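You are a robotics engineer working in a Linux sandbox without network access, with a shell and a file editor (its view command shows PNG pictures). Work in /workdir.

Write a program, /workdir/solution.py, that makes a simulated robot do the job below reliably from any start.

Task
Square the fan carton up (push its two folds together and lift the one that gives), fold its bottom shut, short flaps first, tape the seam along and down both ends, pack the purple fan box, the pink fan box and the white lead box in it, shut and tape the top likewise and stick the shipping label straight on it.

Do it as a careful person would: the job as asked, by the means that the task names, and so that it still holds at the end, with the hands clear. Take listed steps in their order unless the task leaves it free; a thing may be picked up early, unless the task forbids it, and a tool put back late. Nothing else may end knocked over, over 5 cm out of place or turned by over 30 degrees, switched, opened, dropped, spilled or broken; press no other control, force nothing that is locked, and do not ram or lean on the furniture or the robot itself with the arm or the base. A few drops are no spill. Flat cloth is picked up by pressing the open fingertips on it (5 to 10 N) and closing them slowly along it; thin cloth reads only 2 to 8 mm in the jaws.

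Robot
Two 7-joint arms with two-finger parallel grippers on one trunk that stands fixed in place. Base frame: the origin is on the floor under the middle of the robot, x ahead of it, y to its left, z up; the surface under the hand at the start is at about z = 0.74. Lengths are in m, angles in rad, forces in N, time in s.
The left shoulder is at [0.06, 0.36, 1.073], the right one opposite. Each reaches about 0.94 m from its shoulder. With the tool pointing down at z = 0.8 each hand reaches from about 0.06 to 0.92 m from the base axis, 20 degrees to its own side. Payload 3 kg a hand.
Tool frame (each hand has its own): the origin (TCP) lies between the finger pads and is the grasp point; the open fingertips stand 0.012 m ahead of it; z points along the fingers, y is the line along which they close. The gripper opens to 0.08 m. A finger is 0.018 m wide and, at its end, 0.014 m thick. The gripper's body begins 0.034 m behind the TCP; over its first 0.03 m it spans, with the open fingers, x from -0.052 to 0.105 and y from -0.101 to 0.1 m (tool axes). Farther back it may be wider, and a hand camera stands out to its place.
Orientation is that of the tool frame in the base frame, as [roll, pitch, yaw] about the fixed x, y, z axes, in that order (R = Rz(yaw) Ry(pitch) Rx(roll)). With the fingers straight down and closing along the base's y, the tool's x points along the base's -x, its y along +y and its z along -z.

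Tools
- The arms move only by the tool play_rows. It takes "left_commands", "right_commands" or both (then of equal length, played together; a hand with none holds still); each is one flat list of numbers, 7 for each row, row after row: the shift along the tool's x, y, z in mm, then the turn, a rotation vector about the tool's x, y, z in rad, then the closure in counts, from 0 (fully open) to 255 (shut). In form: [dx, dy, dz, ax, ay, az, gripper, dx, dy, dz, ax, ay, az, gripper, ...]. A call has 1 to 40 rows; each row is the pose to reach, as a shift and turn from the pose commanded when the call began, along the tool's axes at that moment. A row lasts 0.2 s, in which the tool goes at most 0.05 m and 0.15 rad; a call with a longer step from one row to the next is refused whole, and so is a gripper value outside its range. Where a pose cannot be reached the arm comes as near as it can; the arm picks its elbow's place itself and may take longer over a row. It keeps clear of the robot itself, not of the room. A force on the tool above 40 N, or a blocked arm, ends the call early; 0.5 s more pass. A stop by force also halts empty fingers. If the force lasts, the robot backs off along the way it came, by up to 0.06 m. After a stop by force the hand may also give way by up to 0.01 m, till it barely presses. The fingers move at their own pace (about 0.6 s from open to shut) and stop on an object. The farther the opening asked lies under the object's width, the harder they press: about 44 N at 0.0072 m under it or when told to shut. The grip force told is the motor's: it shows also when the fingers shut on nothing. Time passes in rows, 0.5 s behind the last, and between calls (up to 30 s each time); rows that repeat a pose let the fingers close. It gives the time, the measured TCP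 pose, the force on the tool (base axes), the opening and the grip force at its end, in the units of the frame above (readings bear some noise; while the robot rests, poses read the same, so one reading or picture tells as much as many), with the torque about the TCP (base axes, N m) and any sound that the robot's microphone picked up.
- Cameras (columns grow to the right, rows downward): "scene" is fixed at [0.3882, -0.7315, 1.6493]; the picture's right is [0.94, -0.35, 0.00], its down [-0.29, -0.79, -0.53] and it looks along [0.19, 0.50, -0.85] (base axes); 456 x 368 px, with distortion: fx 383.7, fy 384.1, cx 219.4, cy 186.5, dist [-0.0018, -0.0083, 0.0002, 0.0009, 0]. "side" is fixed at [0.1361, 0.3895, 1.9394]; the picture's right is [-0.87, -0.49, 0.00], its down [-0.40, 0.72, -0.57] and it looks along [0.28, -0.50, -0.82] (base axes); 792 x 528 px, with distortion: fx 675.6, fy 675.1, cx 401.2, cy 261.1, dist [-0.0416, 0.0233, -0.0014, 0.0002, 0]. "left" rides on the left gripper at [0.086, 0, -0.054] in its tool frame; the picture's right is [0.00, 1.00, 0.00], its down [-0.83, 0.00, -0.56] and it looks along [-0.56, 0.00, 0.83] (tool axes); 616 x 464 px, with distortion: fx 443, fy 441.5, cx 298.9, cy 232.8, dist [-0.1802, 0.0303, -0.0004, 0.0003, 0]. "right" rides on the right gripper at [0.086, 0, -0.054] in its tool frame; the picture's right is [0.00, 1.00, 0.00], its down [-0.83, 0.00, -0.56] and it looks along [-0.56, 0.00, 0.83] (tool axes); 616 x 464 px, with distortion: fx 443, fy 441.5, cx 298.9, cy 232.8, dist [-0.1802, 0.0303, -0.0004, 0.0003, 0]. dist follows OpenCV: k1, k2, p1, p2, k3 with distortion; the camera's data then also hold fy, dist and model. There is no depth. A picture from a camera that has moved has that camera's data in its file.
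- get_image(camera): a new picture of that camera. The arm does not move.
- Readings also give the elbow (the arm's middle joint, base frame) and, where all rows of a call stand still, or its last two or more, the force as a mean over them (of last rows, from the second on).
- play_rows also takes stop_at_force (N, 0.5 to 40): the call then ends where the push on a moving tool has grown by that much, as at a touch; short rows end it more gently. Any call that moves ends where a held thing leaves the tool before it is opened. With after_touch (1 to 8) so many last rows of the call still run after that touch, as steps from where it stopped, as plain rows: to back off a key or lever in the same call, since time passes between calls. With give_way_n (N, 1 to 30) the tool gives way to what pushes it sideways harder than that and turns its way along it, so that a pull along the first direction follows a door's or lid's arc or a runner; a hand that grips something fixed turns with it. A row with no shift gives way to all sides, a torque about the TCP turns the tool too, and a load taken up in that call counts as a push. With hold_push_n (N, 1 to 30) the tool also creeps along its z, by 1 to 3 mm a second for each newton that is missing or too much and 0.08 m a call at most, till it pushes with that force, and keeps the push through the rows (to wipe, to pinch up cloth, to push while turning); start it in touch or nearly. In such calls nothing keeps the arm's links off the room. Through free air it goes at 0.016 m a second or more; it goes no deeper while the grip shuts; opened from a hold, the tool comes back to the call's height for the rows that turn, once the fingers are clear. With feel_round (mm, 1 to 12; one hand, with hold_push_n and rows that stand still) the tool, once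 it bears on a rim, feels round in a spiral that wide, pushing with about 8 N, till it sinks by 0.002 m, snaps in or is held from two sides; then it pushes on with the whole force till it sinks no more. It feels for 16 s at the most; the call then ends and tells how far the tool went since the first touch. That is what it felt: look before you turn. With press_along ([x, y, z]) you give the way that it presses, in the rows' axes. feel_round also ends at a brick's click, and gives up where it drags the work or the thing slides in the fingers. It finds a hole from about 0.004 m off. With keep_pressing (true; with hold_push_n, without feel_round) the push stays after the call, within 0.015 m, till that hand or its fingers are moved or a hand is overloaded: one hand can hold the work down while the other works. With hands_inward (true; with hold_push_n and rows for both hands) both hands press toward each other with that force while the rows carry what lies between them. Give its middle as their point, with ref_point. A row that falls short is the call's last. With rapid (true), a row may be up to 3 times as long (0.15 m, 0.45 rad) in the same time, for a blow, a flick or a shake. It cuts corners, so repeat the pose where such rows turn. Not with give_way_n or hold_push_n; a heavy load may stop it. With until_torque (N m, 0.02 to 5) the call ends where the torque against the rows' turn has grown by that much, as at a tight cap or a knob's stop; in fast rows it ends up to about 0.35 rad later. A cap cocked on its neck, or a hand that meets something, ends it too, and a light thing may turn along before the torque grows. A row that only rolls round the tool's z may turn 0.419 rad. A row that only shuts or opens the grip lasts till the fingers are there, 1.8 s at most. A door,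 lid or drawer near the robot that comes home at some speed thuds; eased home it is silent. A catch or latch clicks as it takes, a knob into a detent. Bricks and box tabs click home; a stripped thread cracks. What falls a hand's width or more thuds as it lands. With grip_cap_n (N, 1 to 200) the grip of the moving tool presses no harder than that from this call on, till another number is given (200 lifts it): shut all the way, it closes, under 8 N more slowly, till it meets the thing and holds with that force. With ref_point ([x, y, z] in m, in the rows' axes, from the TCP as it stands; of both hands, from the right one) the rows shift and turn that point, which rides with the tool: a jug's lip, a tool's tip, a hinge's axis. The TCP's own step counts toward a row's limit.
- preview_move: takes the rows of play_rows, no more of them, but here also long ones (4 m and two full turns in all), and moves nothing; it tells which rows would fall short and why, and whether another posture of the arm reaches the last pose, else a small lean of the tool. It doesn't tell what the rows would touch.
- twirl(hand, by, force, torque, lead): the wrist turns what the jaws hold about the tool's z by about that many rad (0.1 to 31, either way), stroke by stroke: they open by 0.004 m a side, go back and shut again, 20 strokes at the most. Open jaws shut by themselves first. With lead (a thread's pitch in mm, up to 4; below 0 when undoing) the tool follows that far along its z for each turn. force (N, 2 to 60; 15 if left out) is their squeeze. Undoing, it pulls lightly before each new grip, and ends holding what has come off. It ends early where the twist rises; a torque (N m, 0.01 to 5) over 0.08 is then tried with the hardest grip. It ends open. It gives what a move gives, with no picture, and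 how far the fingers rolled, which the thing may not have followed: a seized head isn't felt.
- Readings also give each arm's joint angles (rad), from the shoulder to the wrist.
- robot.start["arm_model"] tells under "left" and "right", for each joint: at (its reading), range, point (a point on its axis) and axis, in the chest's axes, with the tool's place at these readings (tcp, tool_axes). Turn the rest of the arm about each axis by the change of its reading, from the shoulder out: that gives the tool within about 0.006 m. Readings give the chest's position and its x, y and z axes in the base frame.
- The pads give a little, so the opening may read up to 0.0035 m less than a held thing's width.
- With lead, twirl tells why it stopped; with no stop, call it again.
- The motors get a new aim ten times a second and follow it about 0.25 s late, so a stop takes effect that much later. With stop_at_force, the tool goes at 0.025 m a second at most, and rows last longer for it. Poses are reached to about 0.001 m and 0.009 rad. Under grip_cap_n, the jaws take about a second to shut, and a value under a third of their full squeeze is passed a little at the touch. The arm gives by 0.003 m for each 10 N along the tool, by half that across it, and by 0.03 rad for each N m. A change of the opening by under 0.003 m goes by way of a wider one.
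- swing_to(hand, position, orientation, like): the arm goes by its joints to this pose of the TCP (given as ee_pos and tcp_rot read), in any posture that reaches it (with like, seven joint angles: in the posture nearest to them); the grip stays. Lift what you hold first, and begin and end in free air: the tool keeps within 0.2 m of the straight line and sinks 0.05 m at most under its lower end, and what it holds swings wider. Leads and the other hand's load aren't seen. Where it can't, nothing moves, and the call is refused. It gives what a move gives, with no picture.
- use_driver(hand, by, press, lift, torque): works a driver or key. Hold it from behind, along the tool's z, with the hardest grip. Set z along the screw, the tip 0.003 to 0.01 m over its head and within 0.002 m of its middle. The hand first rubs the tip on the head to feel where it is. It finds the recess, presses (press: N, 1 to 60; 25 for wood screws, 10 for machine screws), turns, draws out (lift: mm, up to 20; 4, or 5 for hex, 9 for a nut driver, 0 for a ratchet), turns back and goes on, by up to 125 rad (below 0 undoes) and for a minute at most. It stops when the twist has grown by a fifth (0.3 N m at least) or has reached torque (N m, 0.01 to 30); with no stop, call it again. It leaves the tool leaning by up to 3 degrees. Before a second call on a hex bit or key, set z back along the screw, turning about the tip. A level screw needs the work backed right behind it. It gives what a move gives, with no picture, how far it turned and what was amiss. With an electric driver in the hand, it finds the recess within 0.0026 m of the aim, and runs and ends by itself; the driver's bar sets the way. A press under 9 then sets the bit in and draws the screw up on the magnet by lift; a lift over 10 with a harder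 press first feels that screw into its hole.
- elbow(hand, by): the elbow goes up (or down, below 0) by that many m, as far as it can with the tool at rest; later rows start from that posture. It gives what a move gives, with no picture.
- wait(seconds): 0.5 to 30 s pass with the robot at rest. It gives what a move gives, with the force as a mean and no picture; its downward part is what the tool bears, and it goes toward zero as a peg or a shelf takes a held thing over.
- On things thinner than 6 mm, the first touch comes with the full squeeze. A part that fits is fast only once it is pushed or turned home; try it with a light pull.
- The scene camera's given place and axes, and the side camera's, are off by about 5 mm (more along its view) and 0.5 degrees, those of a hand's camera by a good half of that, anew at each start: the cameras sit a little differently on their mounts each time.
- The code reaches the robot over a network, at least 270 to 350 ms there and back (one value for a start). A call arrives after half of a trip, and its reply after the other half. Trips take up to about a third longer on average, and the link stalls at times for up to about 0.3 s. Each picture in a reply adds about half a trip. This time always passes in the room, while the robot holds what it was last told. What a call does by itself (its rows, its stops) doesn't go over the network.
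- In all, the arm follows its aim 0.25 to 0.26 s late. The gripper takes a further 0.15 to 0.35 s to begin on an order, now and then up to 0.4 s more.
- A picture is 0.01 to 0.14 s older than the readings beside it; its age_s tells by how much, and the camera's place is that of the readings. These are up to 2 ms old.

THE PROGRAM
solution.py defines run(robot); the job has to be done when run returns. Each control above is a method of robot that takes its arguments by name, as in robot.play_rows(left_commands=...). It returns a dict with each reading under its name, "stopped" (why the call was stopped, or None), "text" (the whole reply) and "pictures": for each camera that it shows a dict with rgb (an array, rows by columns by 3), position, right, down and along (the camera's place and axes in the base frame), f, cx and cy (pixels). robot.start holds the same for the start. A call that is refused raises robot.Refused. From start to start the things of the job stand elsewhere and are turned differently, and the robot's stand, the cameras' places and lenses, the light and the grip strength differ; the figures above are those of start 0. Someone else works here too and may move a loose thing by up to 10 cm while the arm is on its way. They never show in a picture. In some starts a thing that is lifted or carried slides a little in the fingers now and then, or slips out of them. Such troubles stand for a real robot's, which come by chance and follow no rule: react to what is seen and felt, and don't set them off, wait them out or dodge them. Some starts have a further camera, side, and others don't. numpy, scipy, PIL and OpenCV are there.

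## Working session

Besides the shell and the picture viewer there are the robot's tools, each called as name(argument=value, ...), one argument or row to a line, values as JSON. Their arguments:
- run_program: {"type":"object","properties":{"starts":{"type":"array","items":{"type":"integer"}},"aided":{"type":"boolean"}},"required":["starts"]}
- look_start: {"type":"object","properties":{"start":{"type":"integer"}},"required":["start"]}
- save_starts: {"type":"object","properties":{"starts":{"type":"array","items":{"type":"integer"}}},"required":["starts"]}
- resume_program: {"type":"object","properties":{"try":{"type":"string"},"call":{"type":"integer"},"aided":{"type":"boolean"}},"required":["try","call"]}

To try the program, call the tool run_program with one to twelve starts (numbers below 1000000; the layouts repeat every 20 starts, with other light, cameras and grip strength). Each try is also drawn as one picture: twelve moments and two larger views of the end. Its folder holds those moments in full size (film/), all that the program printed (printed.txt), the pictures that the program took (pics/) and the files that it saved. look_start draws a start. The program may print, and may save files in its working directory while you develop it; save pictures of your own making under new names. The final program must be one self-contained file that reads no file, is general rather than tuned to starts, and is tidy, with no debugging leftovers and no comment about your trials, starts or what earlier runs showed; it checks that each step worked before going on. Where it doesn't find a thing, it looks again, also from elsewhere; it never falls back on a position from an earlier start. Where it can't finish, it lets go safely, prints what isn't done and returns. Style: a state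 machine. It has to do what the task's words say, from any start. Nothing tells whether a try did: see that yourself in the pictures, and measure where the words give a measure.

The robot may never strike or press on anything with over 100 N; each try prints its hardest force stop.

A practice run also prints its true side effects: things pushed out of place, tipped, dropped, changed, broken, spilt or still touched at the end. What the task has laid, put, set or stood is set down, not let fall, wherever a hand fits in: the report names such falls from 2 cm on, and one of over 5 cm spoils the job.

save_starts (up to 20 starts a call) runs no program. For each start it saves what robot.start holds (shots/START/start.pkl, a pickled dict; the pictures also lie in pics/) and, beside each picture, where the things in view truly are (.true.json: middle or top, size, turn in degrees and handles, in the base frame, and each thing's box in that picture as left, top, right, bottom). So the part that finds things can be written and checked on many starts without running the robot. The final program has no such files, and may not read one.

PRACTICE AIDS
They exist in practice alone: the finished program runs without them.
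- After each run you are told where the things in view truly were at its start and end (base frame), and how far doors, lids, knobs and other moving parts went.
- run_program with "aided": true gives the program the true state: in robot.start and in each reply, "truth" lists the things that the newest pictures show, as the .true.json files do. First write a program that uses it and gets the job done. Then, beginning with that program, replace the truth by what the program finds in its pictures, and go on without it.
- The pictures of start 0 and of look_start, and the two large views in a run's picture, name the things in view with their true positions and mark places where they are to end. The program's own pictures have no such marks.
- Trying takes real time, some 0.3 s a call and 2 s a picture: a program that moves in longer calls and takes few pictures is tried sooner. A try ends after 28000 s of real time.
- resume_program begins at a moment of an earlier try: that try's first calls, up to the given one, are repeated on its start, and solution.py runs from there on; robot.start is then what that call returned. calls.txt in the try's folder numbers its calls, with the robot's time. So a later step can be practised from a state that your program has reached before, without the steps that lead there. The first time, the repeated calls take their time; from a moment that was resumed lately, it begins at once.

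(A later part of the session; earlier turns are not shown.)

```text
truly, at the start (base frame, m): fan carton middle [0.487, -0.208, 0.742], turned -88.0 degrees; purple fan box middle [0.495, 0.035, 0.778], turned -87.0 degrees; fan carton inside top [0.442, -0.21, 0.843], turned -88.0 degrees; pink fan box middle [0.57, 0.172, 0.778], turned -108.0 degrees; white lead box middle [0.435, -0.042, 0.76], turned -85.0 degrees; shipping label middle [0.662, 0.004, 0.815], turned -89.0 degrees; red scrap tray middle [0.648, 0.325, 0.755], turned -90.0 degrees; fan carton back bottom flap middle [0.393, -0.412, 0.753], turned to 0.0 degrees (shut 90.0, open 0.0); fan carton back wall middle [0.494, -0.408, 0.753], turned to 178.0 degrees (shut 90.0, open 0.0); fan carton right bottom flap middle [0.397, -0.432, 0.745], turned to -0.0 degrees (shut 90.0, open 0.0); fan carton left bottom flap middle [0.389, -0.192, 0.749], turned to 0.0 degrees (shut 90.0, open 0.0); fan carton front bottom flap middle [0.386, -0.212, 0.742], turned to 0.0 degrees (shut 90.0, open 0.0); fan carton right wall middle [0.495, -0.428, 0.745], turned to 2.0 degrees (shut 90.0, open 0.0); fan carton left wall middle [0.486, -0.188, 0.749], turned to 2.0 degrees (shut 90.0, open 0.0); new impeller middle [0.523, 0.365, 0.752], turned -90.0 degrees; label feeder middle [0.688, 0.005, 0.777], turned -89.0 degrees
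truly, at the end (base frame, m): fan carton middle [0.484, -0.181, 0.742], turned -88.0 degrees; purple fan box middle [0.495, 0.036, 0.778], turned -87.0 degrees; fan carton inside top [0.439, -0.183, 0.843], turned -88.0 degrees; pink fan box middle [0.57, 0.172, 0.778], turned -108.0 degrees; white lead box middle [0.433, -0.022, 0.76], turned -78.0 degrees; shipping label middle [0.662, 0.004, 0.815], turned -89.0 degrees; new impeller middle [0.523, 0.365, 0.752], turned -90.0 degrees; fan carton back wall middle [0.492, -0.381, 0.753], turned to 178.0 degrees (shut 90.0, open 0.0); fan carton right wall middle [0.493, -0.401, 0.745], turned to 2.0 degrees (shut 90.0, open 0.0); fan carton back bottom flap middle [0.391, -0.385, 0.752], turned to 0.4 degrees (shut 90.0, open 0.0); fan carton right bottom flap middle [0.395, -0.405, 0.745], turned to -0.1 degrees (shut 90.0, open 0.0); broken impeller middle [0.443, 0.445, 0.752], turned -90.0 degrees; fan carton back top flap middle [0.593, -0.377, 0.752], turned to 0.4 degrees (shut 90.0, open 0.0); red scrap tray middle [0.648, 0.325, 0.755], turned -90.0 degrees; fan carton right top flap middle [0.59, -0.397, 0.745], turned to -0.1 degrees (shut 90.0, open 0.0)
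truly, parts that move: fan carton back bottom flap turns from 90 (shut) to 0 (open) degrees: 0 at the start, 0 to 0.4 on the way, 0.4 at the end; fan carton back wall turns from 90 (shut) to 0 (open) degrees: 178 at the start, 149 to 178 on the way, 178 at the end; fan carton right bottom flap turns from 90 (shut) to 0 (open) degrees: -0 at the start, -0.1 to -0 on the way, -0.1 at the end; fan carton left bottom flap turns from 90 (shut) to 0 (open) degrees: 0 at the start, 0 to 0.3 on the way, 0.2 at the end; fan carton front bottom flap turns from 90 (shut) to 0 (open) degrees: 0 at the start, 0 to 0.1 on the way, 0.1 at the end; fan carton right wall turns from 90 (shut) to 0 (open) degrees: 2 at the start, 2 to 31 on the way, 2 at the end; fan carton left wall turns from 90 (shut) to 0 (open) degrees: 2 at the start, 2 to 31 on the way, 2 at the end; fan carton back top flap turns from 90 (shut) to 0 (open) degrees: 0 at the start, 0 to 0.4 on the way, 0.4 at the end
#29   stand_up failed: nothing to press on for: left and right
#68   stand_up failed: nothing to press on for: left and right
#107   stand_up failed: nothing to press on for: left and right
#147   stand_up failed: nothing to press on for: left and right
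#173   survey failed: a move was cut short: out of reach
#206   stand_up failed: nothing to press on for: left and right
#220 Not done: square the carton up; shut and tape the bottom; pack the purple box; pack the pink box; pack the white box; shut and tape the top; stick the label on.

start 112: the program ran to its end; ended at 1222 s after 509 calls; force stops 0; side effects: none; picture: runs/051_start112/film.png
truly, at the start (base frame, m): fan carton middle [0.52, -0.244, 0.742], turned -105.0 degrees; purple fan box middle [0.354, 0.019, 0.778], turned -9.0 degrees; fan carton inside top [0.477, -0.232, 0.843], turned -105.0 degrees; pink fan box middle [0.426, 0.227, 0.778], turned 111.0 degrees; white lead box middle [0.465, -0.022, 0.76], turned 140.0 degrees; shipping label middle [0.667, 0.005, 0.815], turned -90.0 degrees; fan carton back top flap middle [0.566, -0.463, 0.753], turned to 0.0 degrees (shut 90.0, open 0.0); fan carton left top flap middle [0.62, -0.25, 0.749], turned to 0.0 degrees (shut 90.0, open 0.0); fan carton front top flap middle [0.618, -0.27, 0.742], turned to 0.0 degrees (shut 90.0, open 0.0); label feeder middle [0.693, 0.006, 0.777], turned -90.0 degrees; fan carton back wall middle [0.469, -0.437, 0.753], turned to 178.0 degrees (shut 90.0, open 0.0); fan carton left wall middle [0.526, -0.224, 0.749], turned to 2.0 degrees (shut 90.0, open 0.0); leaflet middle [0.838, -0.389, 0.873], turned -77.0 degrees; fan carton back bottom flap middle [0.371, -0.41, 0.753], turned to 0.0 degrees (shut 90.0, open 0.0); fan carton left bottom flap middle [0.432, -0.199, 0.749], turned to 0.0 degrees (shut 90.0, open 0.0); fan carton front bottom flap middle [0.423, -0.217, 0.742], turned to 0.0 degrees (shut 90.0, open 0.0)
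truly, at the end (base frame, m): fan carton middle [0.457, -0.067, 0.792], turned 0.0 degrees; purple fan box middle [0.55, -0.162, 0.785], turned 4.0 degrees; fan carton inside top [0.457, -0.169, 0.748], turned 0.0 degrees; pink fan box middle [0.372, -0.167, 0.785], turned -178.0 degrees; white lead box middle [0.46, -0.168, 0.763], turned -179.0 degrees; shipping label middle [0.448, -0.121, 0.845], turned -90.0 degrees; fan carton back top flap middle [0.463, -0.22, 0.843], turned to 89.6 degrees (shut 90.0, open 0.0); fan carton front top flap middle [0.457, -0.118, 0.843], turned to 90.1 degrees (shut 90.0, open 0.0); fan carton left top flap middle [0.389, -0.167, 0.839], turned to 89.8 degrees (shut 90.0, open 0.0); fan carton right top flap middle [0.531, -0.17, 0.839], turned to 89.8 degrees (shut 90.0, open 0.0); fan carton back wall middle [0.463, -0.27, 0.792], turned to 91.9 degrees (shut 90.0, open 0.0); fan carton left wall middle [0.338, -0.168, 0.792], turned to 88.1 degrees (shut 90.0, open 0.0)
truly, parts that move: fan carton back top flap turns from 90 (shut) to 0 (open) degrees: 0 at the start, -15.6 to 90.2 on the way, 89.6 at the end; fan carton left top flap turns from 90 (shut) to 0 (open) degrees: 0 at the start, 0 to 96.2 on the way, 89.8 at the end; fan carton front top flap turns from 90 (shut) to 0 (open) degrees: 0 at the start, -0.7 to 90.2 on the way, 90.1 at the end; fan carton back wall turns from 90 (shut) to 0 (open) degrees: 178 at the start, 45 to 178 on the way, 91.9 at the end; fan carton left wall turns from 90 (shut) to 0 (open) degrees: 2 at the start, 2 to 135 on the way, 88.1 at the end; fan carton back bottom flap turns from 90 (shut) to 0 (open) degrees: 0 at the start, -16.1 to 90.2 on the way, 90 at the end; fan carton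 left bottom flap turns from 90 (shut) to 0 (open) degrees: 0 at the start, 0 to 96 on the way, 89.8 at the end; fan carton front bottom flap turns from 90 (shut) to 0 (open) degrees: 0 at the start, -0.6 to 90.2 on the way, 90 at the end
#121    pivot -1.0
#189    taped True
#235    inside True
#265    inside True
#303    inside True
#370    pivot -0.8
#440    taped True
#509    label_on 0.9534381356961035
#509 All done.

start 113: the program ran to its end; ended at 1200 s after 505 calls; force stops 0; side effects: none; picture: runs/051_start113/film.png
truly, at the start (base frame, m): fan carton middle [0.468, -0.225, 0.742], turned -96.0 degrees; purple fan box middle [0.412, 0.044, 0.778], turned -96.0 degrees; fan carton inside top [0.424, -0.221, 0.843], turned -96.0 degrees; pink fan box middle [0.489, 0.155, 0.778], turned -111.0 degrees; white lead box middle [0.505, -0.042, 0.76], turned -100.0 degrees; shipping label middle [0.652, -0.024, 0.815], turned -87.0 degrees; fan carton back wall middle [0.449, -0.424, 0.753], turned to 178.0 degrees (shut 90.0, open 0.0); fan carton back top flap middle [0.55, -0.434, 0.753], turned to 0.0 degrees (shut 90.0, open 0.0); fan carton back bottom flap middle [0.348, -0.414, 0.753], turned to 0.0 degrees (shut 90.0, open 0.0); fan carton left bottom flap middle [0.373, -0.196, 0.749], turned to 0.0 degrees (shut 90.0, open 0.0); label feeder middle [0.678, -0.022, 0.777], turned -87.0 degrees; fan carton front top flap middle [0.569, -0.235, 0.742], turned to 0.0 degrees (shut 90.0, open 0.0); fan carton left top flap middle [0.567, -0.215, 0.749], turned to 0.0 degrees (shut 90.0, open 0.0); fan carton left wall middle [0.47, -0.205, 0.749], turned to 2.0 degrees (shut 90.0, open 0.0); fan carton front bottom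 flap middle [0.368, -0.215, 0.742], turned to 0.0 degrees (shut 90.0, open 0.0); leaflet middle [0.836, -0.325, 0.873], turned -81.0 degrees
truly, at the end (base frame, m): fan carton middle [0.455, -0.112, 0.792], turned 0.0 degrees; purple fan box middle [0.548, -0.212, 0.785], turned 0.0 degrees; fan carton inside top [0.455, -0.214, 0.748], turned 0.0 degrees; pink fan box middle [0.371, -0.214, 0.785], turned -175.0 degrees; white lead box middle [0.458, -0.211, 0.763], turned 2.0 degrees; shipping label middle [0.449, -0.164, 0.845], turned -90.0 degrees; fan carton back top flap middle [0.462, -0.265, 0.843], turned to 89.6 degrees (shut 90.0, open 0.0); fan carton front top flap middle [0.455, -0.163, 0.843], turned to 90.0 degrees (shut 90.0, open 0.0); fan carton left top flap middle [0.387, -0.213, 0.839], turned to 89.8 degrees (shut 90.0, open 0.0); fan carton right top flap middle [0.53, -0.216, 0.839], turned to 89.8 degrees (shut 90.0, open 0.0); fan carton back wall middle [0.462, -0.316, 0.792], turned to 91.9 degrees (shut 90.0, open 0.0); fan carton left wall middle [0.337, -0.214, 0.792], turned to 88.1 degrees (shut 90.0, open 0.0)
truly, parts that move: fan carton back wall turns from 90 (shut) to 0 (open) degrees: 178 at the start, 45 to 178 on the way, 91.9 at the end; fan carton back top flap turns from 90 (shut) to 0 (open) degrees: 0 at the start, -15.7 to 90.2 on the way, 89.6 at the end; fan carton back bottom flap turns from 90 (shut) to 0 (open) degrees: 0 at the start, -18.8 to 90.2 on the way, 90 at the end; fan carton left bottom flap turns from 90 (shut) to 0 (open) degrees: 0 at the start, 0 to 96.9 on the way, 89.8 at the end; fan carton front top flap turns from 90 (shut) to 0 (open) degrees: 0 at the start, -1.6 to 90.2 on the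 way, 90 at the end; fan carton left top flap turns from 90 (shut) to 0 (open) degrees: 0 at the start, 0 to 96.5 on the way, 89.8 at the end; fan carton left wall turns from 90 (shut) to 0 (open) degrees: 2 at the start, 2 to 135 on the way, 88.1 at the end; fan carton front bottom flap turns from 90 (shut) to 0 (open) degrees: 0 at the start, -0.5 to 90.2 on the way, 90 at the end
#108    pivot -1.8
#180    taped True
#233    inside True
#271    inside True
#293    inside True
#361    pivot -1.0
#436    taped True
#505    label_on -0.16330679406954118
#505 All done.

start 114: the program ran to its end; ended at 451 s after 189 calls; force stops 0; side effects: pk carton is still touched; pk carton back is still touched; picture: runs/051_start114/film.png
truly, at the start (base frame, m): fan carton middle [0.398, -0.17, 0.742], turned -90.0 degrees; purple fan box middle [0.335, 0.088, 0.778], turned -90.0 degrees; fan carton inside top [0.353, -0.17, 0.843], turned -90.0 degrees; pink fan box middle [0.308, 0.227, 0.778], turned 166.0 degrees; white lead box middle [0.348, 0.009, 0.76], turned -89.0 degrees; shipping label middle [0.518, 0.06, 0.815], turned -90.0 degrees; label feeder middle [0.544, 0.06, 0.777], turned -90.0 degrees; leaflet middle [0.737, -0.29, 0.873], turned -90.0 degrees; fan carton back top flap middle [0.499, -0.37, 0.753], turned to 0.0 degrees (shut 90.0, open 0.0); fan carton right top flap middle [0.495, -0.39, 0.745], turned to -0.0 degrees (shut 90.0, open 0.0); red scrap tray middle [0.498, 0.375, 0.755], turned -90.0 degrees; fan carton back wall middle [0.398, -0.37, 0.753], turned to 178.0 degrees (shut 90.0, open 0.0); leaflet middle [0.717, 0.54, 0.873], turned -90.0 degrees; fan carton front top flap middle [0.499, -0.17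, 0.742], turned to 0.0 degrees (shut 90.0, open 0.0); fan carton left top flap middle [0.495, -0.15, 0.749], turned to 0.0 degrees (shut 90.0, open 0.0)
truly, at the end (base frame, m): fan carton middle [0.372, -0.108, 0.931], turned -148.0 degrees; purple fan box middle [0.335, 0.088, 0.778], turned -90.0 degrees; fan carton inside top [0.431, -0.199, 0.956], turned -148.0 degrees; pink fan box middle [0.308, 0.227, 0.778], turned 166.0 degrees; white lead box middle [0.348, 0.009, 0.76], turned -89.0 degrees; shipping label middle [0.518, 0.06, 0.815], turned -90.0 degrees; fan carton back wall middle [0.474, -0.281, 0.893], turned to 91.5 degrees (shut 90.0, open 0.0); fan carton front top flap middle [0.359, -0.095, 0.831], turned to 0.0 degrees (shut 90.0, open 0.0); fan carton back top flap middle [0.46, -0.266, 0.794], turned to 1.4 degrees (shut 90.0, open 0.0); fan carton back bottom flap middle [0.455, -0.245, 0.953], turned to 89.8 degrees (shut 90.0, open 0.0); fan carton front bottom flap middle [0.405, -0.158, 0.971], turned to 90.0 degrees (shut 90.0, open 0.0); fan carton right bottom flap middle [0.37, -0.24, 0.961], turned to 89.8 degrees (shut 90.0, open 0.0); fan carton left bottom flap middle [0.489, -0.162, 0.955], turned to 89.8 degrees (shut 90.0, open 0.0); fan carton left wall middle [0.526, -0.129, 0.907], turned to 88.5 degrees (shut 90.0, open 0.0); fan carton right wall middle [0.321, -0.26, 0.917], turned to 88.5 degrees (shut 90.0, open 0.0); fan carton right top flap middle [0.308, -0.247, 0.821], turned to 0.0 degrees (shut 90.0, open 0.0)
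truly, parts that move: fan carton back top flap turns from 90 (shut) to 0 (open) degrees: 0 at the start, 0 to 8.2 on the way, 1.4 at the end; fan carton right top flap turns from 90 (shut) to 0 (open) degrees: -0 at the start, -0 to -0 on the way, 0 at the end; fan carton back wall turns from 90 (shut) to 0 (open) degrees: 178 at the start, 45 to 178 on the way, 91.5 at the end; fan carton front top flap turns from 90 (shut) to 0 (open) degrees: 0 at the start, -0.1 to 4.5 on the way, 0 at the end; fan carton left top flap turns from 90 (shut) to 0 (open) degrees: 0 at the start, 0 to 0 on the way, -0 at the end; fan carton back bottom flap turns from 90 (shut) to 0 (open) degrees: 0 at the start, -20.6 to 90.2 on the way, 89.8 at the end; fan carton right bottom flap turns from 90 (shut) to 0 (open) degrees: -0 at the start, -0 to 97.2 on the way, 89.8 at the end; fan carton left wall turns from 90 (shut) to 0 (open) degrees: 2 at the start, 2 to 135 on the way, 88.5 at the end
#107    pivot -0.8
#175    taped True
#182   turn_over failed: a move was cut short: out of reach
#183   let_go failed: a move was cut short: out of reach
#184   let_go failed: a move was cut short: out of reach
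#185   let_go failed: a move was cut short: out of reach
#186   let_go failed: a move was cut short: out of reach
#187   let_go failed: a move was cut short: out of reach
#188   let_go failed: a move was cut short: out of reach
#189   let_go failed: a move was cut short: out of reach
#189 Not done: pack the purple box; pack the pink box; pack the white box; shut and tape the top; stick the label on.

start 119: the program ran to its end; ended at 1358 s after 564 calls; force stops 0; side effects: none; picture: runs/051_start119/film.png
truly, at the start (base frame, m): fan carton middle [0.36, -0.174, 0.742], turned -97.0 degrees; purple fan box middle [0.347, 0.076, 0.778], turned -90.0 degrees; fan carton inside top [0.316, -0.168, 0.843], turned -97.0 degrees; pink fan box middle [0.322, 0.283, 0.778], turned -129.0 degrees; white lead box middle [0.365, 0.009, 0.76], turned -89.0 degrees; shipping label middle [0.548, 0.062, 0.815], turned -90.0 degrees; leaflet middle [0.718, -0.316, 0.873], turned -89.0 degrees; label feeder middle [0.574, 0.062, 0.777], turned -90.0 degrees; fan carton back top flap middle [0.437, -0.384, 0.753], turned to 0.0 degrees (shut 90.0, open 0.0); fan carton right top flap middle [0.43, -0.404, 0.745], turned to -0.0 degrees (shut 90.0, open 0.0); fan carton front top flap middle [0.461, -0.186, 0.742], turned to 0.0 degrees (shut 90.0, open 0.0); fan carton left top flap middle [0.459, -0.165, 0.749], turned to 0.0 degrees (shut 90.0, open 0.0); red scrap tray middle [0.498, 0.375, 0.755], turned -90.0 degrees; fan carton back wall middle [0.336, -0.372, 0.753], turned to 178.0 degrees (shut 90.0, open 0.0); fan carton right wall middle [0.334, -0.392, 0.745], turned to 2.0 degrees (shut 90.0, open 0.0); red tape gun middle [0.412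, -0.587, 0.769], turned 32.0 degrees
truly, at the end (base frame, m): fan carton middle [0.362, -0.052, 0.792], turned 17.0 degrees; fan carton inside top [0.392, -0.15, 0.748], turned 17.0 degrees; white lead box middle [0.393, -0.146, 0.765], turned 18.0 degrees; shipping label middle [0.374, -0.106, 0.845], turned -72.0 degrees; fan carton front top flap middle [0.377, -0.101, 0.843], turned to 90.0 degrees (shut 90.0, open 0.0); fan carton back top flap middle [0.412, -0.197, 0.843], turned to 89.7 degrees (shut 90.0, open 0.0); fan carton left top flap middle [0.326, -0.168, 0.839], turned to 89.8 degrees (shut 90.0, open 0.0); fan carton right top flap middle [0.463, -0.13, 0.839], turned to 89.8 degrees (shut 90.0, open 0.0); fan carton back wall middle [0.427, -0.246, 0.792], turned to 91.7 degrees (shut 90.0, open 0.0); fan carton left wall middle [0.278, -0.185, 0.792], turned to 88.3 degrees (shut 90.0, open 0.0)
truly, parts that move: fan carton back top flap turns from 90 (shut) to 0 (open) degrees: 0 at the start, -16.4 to 90.2 on the way, 89.7 at the end; fan carton right top flap turns from 90 (shut) to 0 (open) degrees: -0 at the start, -0.1 to 95 on the way, 89.8 at the end; fan carton front top flap turns from 90 (shut) to 0 (open) degrees: 0 at the start, -0.2 to 90.2 on the way, 90 at the end; fan carton left top flap turns from 90 (shut) to 0 (open) degrees: 0 at the start, 0 to 96.2 on the way, 89.8 at the end; fan carton back wall turns from 90 (shut) to 0 (open) degrees: 178 at the start, 45 to 178 on the way, 91.7 at the end; fan carton right wall turns from 90 (shut) to 0 (open) degrees: 2 at the start, 2 to 135 on the way, 88.3 at the end; fan carton right bottom flap turns from 90 (shut) to 0 (open) degrees: -0 at the start, -0 to 97.5 on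 the way, 89.8 at the end; fan carton back bottom flap turns from 90 (shut) to 0 (open) degrees: 0 at the start, -18.4 to 90.2 on the way, 90 at the end
#40   stand_up failed: a move was cut short: out of reach
#156    pivot -0.2
#226    taped True
#232   turn_over failed: a move was cut short: out of reach
#249   turn_over failed: a move was cut short: out of reach
#250   let_go failed: a move was cut short: out of reach
#251   let_go failed: a move was cut short: out of reach
#252   let_go failed: a move was cut short: out of reach
#253   let_go failed: a move was cut short: stopped in row 3 (left hand): the force on the tool changed by as much as was asked; the commanded pose now lies on the row's line, as far along as the tool got
#312    inside True
#353    inside True
#375    inside True
#442    pivot -0.1
#510    taped True
#517   face_feeder failed: a move was cut short: out of reach
#528    label_on None
#554   label failed: a move was cut short: out of reach
#564    label_on 1.361435407135076
#564 All done.

start 115: the program ran to its end; ended at 1179 s after 482 calls; force stops 0; side effects: none; picture: runs/051_start115/film.png
truly, at the start (base frame, m): purple fan box middle [0.435, 0.088, 0.778], turned -90.0 degrees; fan carton inside top [0.453, -0.17, 0.843], turned -90.0 degrees; pink fan box middle [0.517, 0.217, 0.778], turned -98.0 degrees; white lead box middle [0.495, -0.009, 0.76], turned 96.0 degrees; shipping label middle [0.618, 0.06, 0.815], turned -90.0 degrees; fan carton left wall middle [0.498, -0.15, 0.749], turned to 2.0 degrees (shut 90.0, open 0.0); fan carton back wall middle [0.498, -0.37, 0.753], turned to 178.0 degrees (shut 90.0, open 0.0); fan carton left top flap middle [0.595, -0.15, 0.749], turned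 to 0.0 degrees (shut 90.0, open 0.0); fan carton front top flap middle [0.599, -0.17, 0.742], turned to 0.0 degrees (shut 90.0, open 0.0); fan carton back top flap middle [0.599, -0.37, 0.753], turned to 0.0 degrees (shut 90.0, open 0.0); fan carton right wall middle [0.498, -0.39, 0.745], turned to 2.0 degrees (shut 90.0, open 0.0); fan carton left bottom flap middle [0.401, -0.15, 0.749], turned to 0.0 degrees (shut 90.0, open 0.0); fan carton front bottom flap middle [0.397, -0.17, 0.742], turned to 0.0 degrees (shut 90.0, open 0.0); fan carton right top flap middle [0.595, -0.39, 0.745], turned to -0.0 degrees (shut 90.0, open 0.0); fan carton back bottom flap middle [0.397, -0.37, 0.753], turned to 0.0 degrees (shut 90.0, open 0.0); fan carton right bottom flap middle [0.401, -0.39, 0.745], turned to -0.0 degrees (shut 90.0, open 0.0)
truly, at the end (base frame, m): fan carton middle [0.453, -0.048, 0.792], turned 0.0 degrees; purple fan box middle [0.544, -0.145, 0.785], turned 2.0 degrees; fan carton inside top [0.453, -0.149, 0.748], turned 0.0 degrees; pink fan box middle [0.367, -0.147, 0.785], turned 1.0 degrees; white lead box middle [0.456, -0.147, 0.763], turned -178.0 degrees; shipping label middle [0.448, -0.099, 0.845], turned -91.0 degrees; fan carton back top flap middle [0.459, -0.201, 0.843], turned to 89.6 degrees (shut 90.0, open 0.0); fan carton front top flap middle [0.453, -0.098, 0.843], turned to 90.0 degrees (shut 90.0, open 0.0); fan carton left top flap middle [0.385, -0.148, 0.839], turned to 89.8 degrees (shut 90.0, open 0.0); fan carton right top flap middle [0.527, -0.151, 0.839], turned to 89.8 degrees (shut 90.0, open 0.0); fan carton back wall middle [0.459, -0.251, 0.792], turned to 91.9 degrees (shut 90.0, open 0.0); fan carton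 left wall middle [0.334, -0.15, 0.792], turned to 88.1 degrees (shut 90.0, open 0.0)
truly, parts that move: fan carton left wall turns from 90 (shut) to 0 (open) degrees: 2 at the start, 2 to 135 on the way, 88.1 at the end; fan carton back wall turns from 90 (shut) to 0 (open) degrees: 178 at the start, 45 to 178 on the way, 91.9 at the end; fan carton left top flap turns from 90 (shut) to 0 (open) degrees: 0 at the start, 0 to 95.4 on the way, 89.8 at the end; fan carton front top flap turns from 90 (shut) to 0 (open) degrees: 0 at the start, -0.6 to 90.2 on the way, 90 at the end; fan carton back top flap turns from 90 (shut) to 0 (open) degrees: 0 at the start, -15.4 to 90.2 on the way, 89.6 at the end; fan carton right wall turns from 90 (shut) to 0 (open) degrees: 2 at the start, 2 to 135 on the way, 88.1 at the end; fan carton left bottom flap turns from 90 (shut) to 0 (open) degrees: 0 at the start, 0 to 96.1 on the way, 89.8 at the end; fan carton front bottom flap turns from 90 (shut) to 0 (open) degrees: 0 at the start, -0.1 to 90.2 on the way, 90 at the end
#108    pivot -0.8
#176    taped True
#222    inside True
#252    inside True
#274    inside True
#341    pivot -0.5
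#413    taped True
#482    label_on -0.36252447217060535
#482 All done.

start 103: the program ran to its end; ended at 1244 s after 521 calls; force stops 0; side effects: none; picture: runs/051_start103/film.png
truly, at the start (base frame, m): fan carton middle [0.481, -0.304, 0.742], turned -78.0 degrees; purple fan box middle [0.434, -0.041, 0.778], turned -99.0 degrees; fan carton inside top [0.438, -0.314, 0.843], turned -78.0 degrees; pink fan box middle [0.426, 0.122, 0.778], turned -111.0 degrees; white lead box middle [0.53, -0.129, 0.76], turned 94.0 degrees; shipping label middle [0.602, -0.013, 0.815], turned -91.0 degrees; fan carton back bottom flap middle [0.425, -0.521, 0.753], turned to 0.0 degrees (shut 90.0, open 0.0); fan carton left bottom flap middle [0.382, -0.306, 0.749], turned to 0.0 degrees (shut 90.0, open 0.0); fan carton front bottom flap middle [0.382, -0.326, 0.742], turned to 0.0 degrees (shut 90.0, open 0.0); fan carton back wall middle [0.524, -0.5, 0.753], turned to 178.0 degrees (shut 90.0, open 0.0); label feeder middle [0.628, -0.014, 0.777], turned -91.0 degrees; fan carton left wall middle [0.477, -0.285, 0.749], turned to 2.0 degrees (shut 90.0, open 0.0); fan carton left top flap middle [0.572, -0.264, 0.749], turned to 0.0 degrees (shut 90.0, open 0.0); fan carton back top flap middle [0.623, -0.478, 0.753], turned to 0.0 degrees (shut 90.0, open 0.0); fan carton front top flap middle [0.58, -0.283, 0.742], turned to 0.0 degrees (shut 90.0, open 0.0); red tape gun middle [0.508, -0.68, 0.769], turned -5.0 degrees
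truly, at the end (base frame, m): fan carton middle [0.456, -0.102, 0.792], turned 0.0 degrees; purple fan box middle [0.548, -0.197, 0.785], turned -177.0 degrees; fan carton inside top [0.456, -0.204, 0.748], turned 0.0 degrees; pink fan box middle [0.373, -0.203, 0.785], turned -179.0 degrees; white lead box middle [0.46, -0.202, 0.763], turned -178.0 degrees; shipping label middle [0.45, -0.157, 0.846], turned -91.0 degrees; fan carton back top flap middle [0.462, -0.255, 0.843], turned to 89.6 degrees (shut 90.0, open 0.0); fan carton front top flap middle [0.456, -0.153, 0.843], turned to 90.0 degrees (shut 90.0, open 0.0); fan carton left top flap middle [0.388, -0.203, 0.839], turned to 89.8 degrees (shut 90.0, open 0.0); fan carton right top flap middle [0.531, -0.206, 0.839], turned to 89.8 degrees (shut 90.0, open 0.0); fan carton back wall middle [0.462, -0.306, 0.792], turned to 91.8 degrees (shut 90.0, open 0.0); fan carton left wall middle [0.338, -0.204, 0.792], turned to 88.2 degrees (shut 90.0, open 0.0)
truly, parts that move: fan carton back bottom flap turns from 90 (shut) to 0 (open) degrees: 0 at the start, -19 to 90.2 on the way, 90 at the end; fan carton left bottom flap turns from 90 (shut) to 0 (open) degrees: 0 at the start, 0 to 94.6 on the way, 89.8 at the end; fan carton front bottom flap turns from 90 (shut) to 0 (open) degrees: 0 at the start, 0 to 90.2 on the way, 90 at the end; fan carton back wall turns from 90 (shut) to 0 (open) degrees: 178 at the start, 45 to 178 on the way, 91.8 at the end; fan carton left wall turns from 90 (shut) to 0 (open) degrees: 2 at the start, 2 to 135 on the way, 88.2 at the end; fan carton left top flap turns from 90 (shut) to 0 (open) degrees: 0 at the start, -0.1 to 97.2 on the way, 89.8 at the end; fan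 carton back top flap turns from 90 (shut) to 0 (open) degrees: 0 at the start, -14.9 to 90.2 on the way, 89.6 at the end; fan carton front top flap turns from 90 (shut) to 0 (open) degrees: 0 at the start, -0.6 to 90.2 on the way, 90 at the end
#121    pivot -1.2
#195    taped True
#241    inside True
#271    inside True
#309    inside True
#378    pivot -1.4
#451    taped True
#521    label_on -0.2964646496354817
#521 All done.

start 102: the program ran to its end; ended at 1190 s after 511 calls; force stops 0; side effects: none; picture: runs/051_start102/film.png
truly, at the start (base frame, m): fan carton middle [0.561, -0.196, 0.742], turned -98.0 degrees; purple fan box middle [0.531, 0.086, 0.778], turned -91.0 degrees; fan carton inside top [0.517, -0.19, 0.843], turned -98.0 degrees; pink fan box middle [0.546, 0.26, 0.778], turned 10.0 degrees; white lead box middle [0.593, 0.004, 0.76], turned -83.0 degrees; shipping label middle [0.721, 0.049, 0.815], turned -94.0 degrees; fan carton back wall middle [0.533, -0.394, 0.753], turned to 178.0 degrees (shut 90.0, open 0.0); red scrap tray middle [0.698, 0.375, 0.755], turned -90.0 degrees; fan carton back top flap middle [0.633, -0.408, 0.753], turned to 0.0 degrees (shut 90.0, open 0.0); fan carton left wall middle [0.564, -0.176, 0.749], turned to 2.0 degrees (shut 90.0, open 0.0); new impeller middle [0.573, 0.415, 0.752], turned -90.0 degrees; fan carton right wall middle [0.53, -0.414, 0.745], turned to 2.0 degrees (shut 90.0, open 0.0); fan carton back bottom flap middle [0.432, -0.38, 0.753], turned to 0.0 degrees (shut 90.0, open 0.0); fan carton left top flap middle [0.66, -0.19, 0.749], turned to 0.0 degrees (shut 90.0, open 0.0); fan carton front top flap middle [0.661, -0.21, 0.742], turned to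 0.0 degrees (shut 90.0, open 0.0); fan carton right top flap middle [0.626, -0.428, 0.745], turned to -0.0 degrees (shut 90.0, open 0.0)
truly, at the end (base frame, m): fan carton middle [0.527, -0.038, 0.792], turned 0.0 degrees; purple fan box middle [0.616, -0.136, 0.785], turned 0.0 degrees; fan carton inside top [0.526, -0.14, 0.748], turned 0.0 degrees; pink fan box middle [0.439, -0.138, 0.785], turned 1.0 degrees; white lead box middle [0.529, -0.137, 0.763], turned 2.0 degrees; shipping label middle [0.521, -0.092, 0.845], turned -91.0 degrees; fan carton back top flap middle [0.532, -0.191, 0.843], turned to 89.7 degrees (shut 90.0, open 0.0); fan carton front top flap middle [0.527, -0.088, 0.843], turned to 90.0 degrees (shut 90.0, open 0.0); fan carton left top flap middle [0.458, -0.138, 0.839], turned to 89.8 degrees (shut 90.0, open 0.0); fan carton right top flap middle [0.6, -0.141, 0.839], turned to 89.8 degrees (shut 90.0, open 0.0); fan carton back wall middle [0.532, -0.241, 0.792], turned to 91.7 degrees (shut 90.0, open 0.0); fan carton left wall middle [0.407, -0.139, 0.792], turned to 88.3 degrees (shut 90.0, open 0.0)
truly, parts that move: fan carton back wall turns from 90 (shut) to 0 (open) degrees: 178 at the start, 45 to 178 on the way, 91.7 at the end; fan carton back top flap turns from 90 (shut) to 0 (open) degrees: 0 at the start, -16.9 to 90.2 on the way, 89.7 at the end; fan carton left wall turns from 90 (shut) to 0 (open) degrees: 2 at the start, 2 to 135 on the way, 88.3 at the end; fan carton right wall turns from 90 (shut) to 0 (open) degrees: 2 at the start, 2 to 135 on the way, 88.3 at the end; fan carton back bottom flap turns from 90 (shut) to 0 (open) degrees: 0 at the start, -17.7 to 90.2 on the way, 90 at the end; fan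 carton left top flap turns from 90 (shut) to 0 (open) degrees: 0 at the start, -1 to 94.2 on the way, 89.8 at the end; fan carton front top flap turns from 90 (shut) to 0 (open) degrees: 0 at the start, -0.9 to 90.2 on the way, 90 at the end; fan carton right top flap turns from 90 (shut) to 0 (open) degrees: -0 at the start, -0 to 94.8 on the way, 89.8 at the end
#123    pivot -1.3
#193    taped True
#239    inside True
#269    inside True
#307    inside True
#375    pivot -1.0
#441    taped True
#511    label_on 0.024879890630415957
#511 All done.

start 106: the program ran to its end; ended at 1217 s after 510 calls; force stops 0; side effects: none; picture: runs/051_start106/film.png
truly, at the start (base frame, m): fan carton middle [0.466, -0.114, 0.742], turned -80.0 degrees; purple fan box middle [0.504, 0.168, 0.778], turned -97.0 degrees; fan carton inside top [0.422, -0.122, 0.843], turned -80.0 degrees; pink fan box middle [0.569, 0.271, 0.778], turned 77.0 degrees; white lead box middle [0.448, 0.082, 0.76], turned -79.0 degrees; shipping label middle [0.679, 0.138, 0.815], turned -103.0 degrees; fan carton back wall middle [0.502, -0.31, 0.753], turned to 178.0 degrees (shut 90.0, open 0.0); fan carton back bottom flap middle [0.402, -0.328, 0.753], turned to 0.0 degrees (shut 90.0, open 0.0); fan carton left wall middle [0.462, -0.094, 0.749], turned to 2.0 degrees (shut 90.0, open 0.0); fan carton back top flap middle [0.601, -0.292, 0.753], turned to 0.0 degrees (shut 90.0, open 0.0); fan carton left bottom flap middle [0.367, -0.111, 0.749], turned to 0.0 degrees (shut 90.0, open 0.0); fan carton front bottom flap middle [0.366, -0.132, 0.742], turned to 0.0 degrees (shut 90.0, open 0.0); fan carton left top flap middle [0.558, -0.077, 0.749], turned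 to 0.0 degrees (shut 90.0, open 0.0); fan carton front top flap middle [0.566, -0.096, 0.742], turned to 0.0 degrees (shut 90.0, open 0.0); new impeller middle [0.523, 0.465, 0.752], turned -90.0 degrees; red scrap tray middle [0.648, 0.425, 0.755], turned -90.0 degrees
truly, at the end (base frame, m): fan carton middle [0.489, -0.05, 0.792], turned 24.0 degrees; purple fan box middle [0.614, -0.104, 0.785], turned 27.0 degrees; fan carton inside top [0.531, -0.143, 0.748], turned 24.0 degrees; pink fan box middle [0.452, -0.177, 0.785], turned -154.0 degrees; white lead box middle [0.533, -0.14, 0.765], turned 26.0 degrees; shipping label middle [0.508, -0.102, 0.845], turned -66.0 degrees; fan carton front top flap middle [0.51, -0.097, 0.843], turned to 90.0 degrees (shut 90.0, open 0.0); fan carton back top flap middle [0.557, -0.187, 0.843], turned to 89.6 degrees (shut 90.0, open 0.0); fan carton left top flap middle [0.468, -0.17, 0.839], turned to 89.8 degrees (shut 90.0, open 0.0); fan carton right top flap middle [0.599, -0.114, 0.839], turned to 89.8 degrees (shut 90.0, open 0.0); fan carton back wall middle [0.578, -0.233, 0.792], turned to 91.9 degrees (shut 90.0, open 0.0); fan carton left wall middle [0.422, -0.192, 0.792], turned to 88.1 degrees (shut 90.0, open 0.0)
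truly, parts that move: fan carton back wall turns from 90 (shut) to 0 (open) degrees: 178 at the start, 45 to 178 on the way, 91.9 at the end; fan carton back bottom flap turns from 90 (shut) to 0 (open) degrees: 0 at the start, -17.4 to 90.2 on the way, 90 at the end; fan carton left wall turns from 90 (shut) to 0 (open) degrees: 2 at the start, 2 to 135 on the way, 88.1 at the end; fan carton back top flap turns from 90 (shut) to 0 (open) degrees: 0 at the start, -16.8 to 90.2 on the way, 89.6 at the end; fan carton left bottom flap turns from 90 (shut) to 0 (open) degrees: 0 at the start, 0 to 95.7 on the way, 89.8 at the end; fan carton front bottom flap turns from 90 (shut) to 0 (open) degrees: 0 at the start, -0.4 to 90.2 on the way, 90 at the end; fan carton left top flap turns from 90 (shut) to 0 (open) degrees: 0 at the start, 0 to 95.1 on the way, 89.8 at the end; fan carton front top flap turns from 90 (shut) to 0 (open) degrees: 0 at the start, -0.6 to 90.2 on the way, 90 at the end
#106    pivot -0.7
#182    taped True
#228    inside True
#258    inside True
#265   pack failed: the white box is no longer within easy reach
#275    inside False
#313    inside True
#380    pivot -0.7
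#454    taped True
#510    label_on -0.2055070719636376
#510 All done.
```

```bash
cd /workdir; python3 trace.py 051_start109 20 30 x | cut -c1-200; python3 trace.py 051_start109 63 68 x | cut -c1-200; python3 trace.py 050_start29 33 40 x | cut -c1-200;  python3 trace.py 051_start108 21 27 x | cut -c1-200; python3 trace.py 051_start109 171 174 x q| cut -c1-330
```

```text
22 move(**together(standing_up(place,| L F1,-0,1 g40 482,-74,758 R F-0,1,1 g40 501,-542,759 |  c487,-208,742/-88/0 
23 move(**together(standing_up(place,| L F-7,26,8 g40 485,-82,757 R F0,-27,1 g40 499,-535,759 
24 push += bear(32, 0.008, **inward)| L F-9,34,10 g40 485,-82,757 R F2,-35,0 g40 498,-535,759 |  c487,-207,742/-88/0 
25 move(**together(standing_up(place,| L F1,9,-1 g40 484,-80,761 R F1,-8,3 g40 500,-511,848 | lw=30 c488,-208,744/-88/1 
26 move(**together(standing_up(place,| L F1,-1,-1 g40 487,-178,940 R F1,1,-1 g40 495,-377,942 |  c485,-201,742/-88/0 !!heard: thud
27 hold += bear(7, 0.006, **inward)| L F-0,-1,0 g40 487,-181,940 R F0,-1,0 g40 495,-374,942 
28 hold += bear(7, 0.006, **inward)| L F1,-0,-0 g40 487,-184,940 R F-1,-1,0 g40 495,-372,942 
29 hold += bear(7, 0.006, **inward)| L F-0,-0,0 g40 487,-184,940 R F0,-1,1 g40 495,-372,942 
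30 grip(**{hand: min(gap(hand) + 0.01| L F-1,-1,-0 g56 487,-184,940 R F-0,1,0 g56 494,-371,942 
63 push += bear(32, 0.008, **inward)| L F-9,31,12 g40 481,-75,757 R F2,-32,1 g40 497,-528,760 |  c486,-200,742/-88/0 
64 move(**together(standing_up(place,| L F-0,10,-0 g40 480,-73,763 R F1,-8,4 g40 498,-503,849 | lw=31 c485,-201,745/-88/2 
65 move(**together(standing_up(place,| L F0,0,0 g40 485,-170,940 R F0,-0,0 g40 492,-370,941 |  c485,-196,742/-88/0 !!heard: thud
66 hold += bear(7, 0.006, **inward)| L F-0,0,0 g40 484,-173,940 R F0,1,-0 g40 492,-367,941 
67 hold += bear(7, 0.006, **inward)| L F0,0,1 g40 484,-176,941 R F0,-1,-1 g40 492,-364,941 
68 hold += bear(7, 0.006, **inward)| L F-1,0,0 g40 484,-176,941 R F-0,0,-0 g40 492,-364,941 
34 move(**together(standing_up(place,| L F0,-0,0 g40 488,-74,757 R F-0,0,-0 g40 504,-543,759 |  c488,-211,742/-88/0 
35 move(**together(standing_up(place,| L F-5,28,8 g40 488,-81,756 R F0,-27,1 g40 503,-534,759 |  c488,-207,742/-88/0 
36 push += bear(32, 0.008, **inward)| L F-8,32,10 g40 489,-81,756 R F0,-33,1 g40 503,-534,759 
37 move(**together(standing_up(place,| L F-0,10,-1 g40 489,-80,762 R F-0,-11,3 g40 504,-512,847 | lw=30 c489,-208,745/-88/1 
38 move(**together(standing_up(place,| L F-1,7,0 g40 492,-176,941 R F2,-6,-1 g40 498,-380,942 | lw=135 c490,-258,840/-88/56 
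39 move(**together(standing_up(place,| L F-2,9,-0 g40 493,-176,1001 R F1,-10,-0 g40 499,-379,1001 | lw=135 c490,-258,909/-88/56 
40 move(**together(standing_up(place,| L F1,8,-1 g40 518,-198,1009 R F-0,-8,-1 g40 507,-400,1009 | lw=135 c421,-274,1014/-149/90 
22 shift(right=Z * 0.08, speed=0.06)| R F-0,-0,-5 g22 411,-570,847 |  c419,-130,742/-81/0 
23 move(right=[above, shifted(grip, Z| R F-0,0,-3 g22 413,-580,789 
24 touch(5, right=-Z * 0.03)| R F-1,-0,-3 g22 412,-580,769 TOUCH
25 grip(right=0.052)| R F-0,0,0 g52 412,-580,769 
26 shift(right=Z * 0.08)| R F0,0,-1 g52 413,-580,850 
27 prepare(clear_of, **paths)| L F-0,0,0 g40 455,322,1125 R F1,0,-0 g40 479,-459,1145 
171 swing prepare(**{hand: [p] for hand, p i| R F-0,0,1 g56 416,-460,1153 q-2.0,-1.5,0.9,2.1,0.8,2.1,-1.3 |  c485,-186,742/-88/0 
172 swing prepare(**{hand: [p] for hand, p i| L F-1,-0,0 g56 396,300,1133 q-1.0,-0.8,0.9,2.3,0.5,1.8,-0.4 
173 prepare(**{hand: [p] for hand, p i| L F0,0,2 g56 566,218,1362 q-2.6,-0.6,2.1,0.4,0.8,2.5,0.1 R F-0,0,0 g56 571,-354,1371 q-2.8,-0.8,1.4,0.4,1.2,2.7,-0.3 !!left hand out of reach, approached as far as the arm can: row 9 (row 9: the arm is stretched; short by 0.024 m and 0.0 rad) !!right hand out of reach, approached as far as
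174 grip(**{hand: min(gap(hand) + 0.01| L F-0,-0,-0 g72 566,218,1362 q-2.6,-0.6,2.1,0.4,0.8,2.5,0.1 R F-0,-1,-0 g72 571,-355,1370 q-2.8,-0.8,1.4,0.4,1.2,2.7,-0.3 
```

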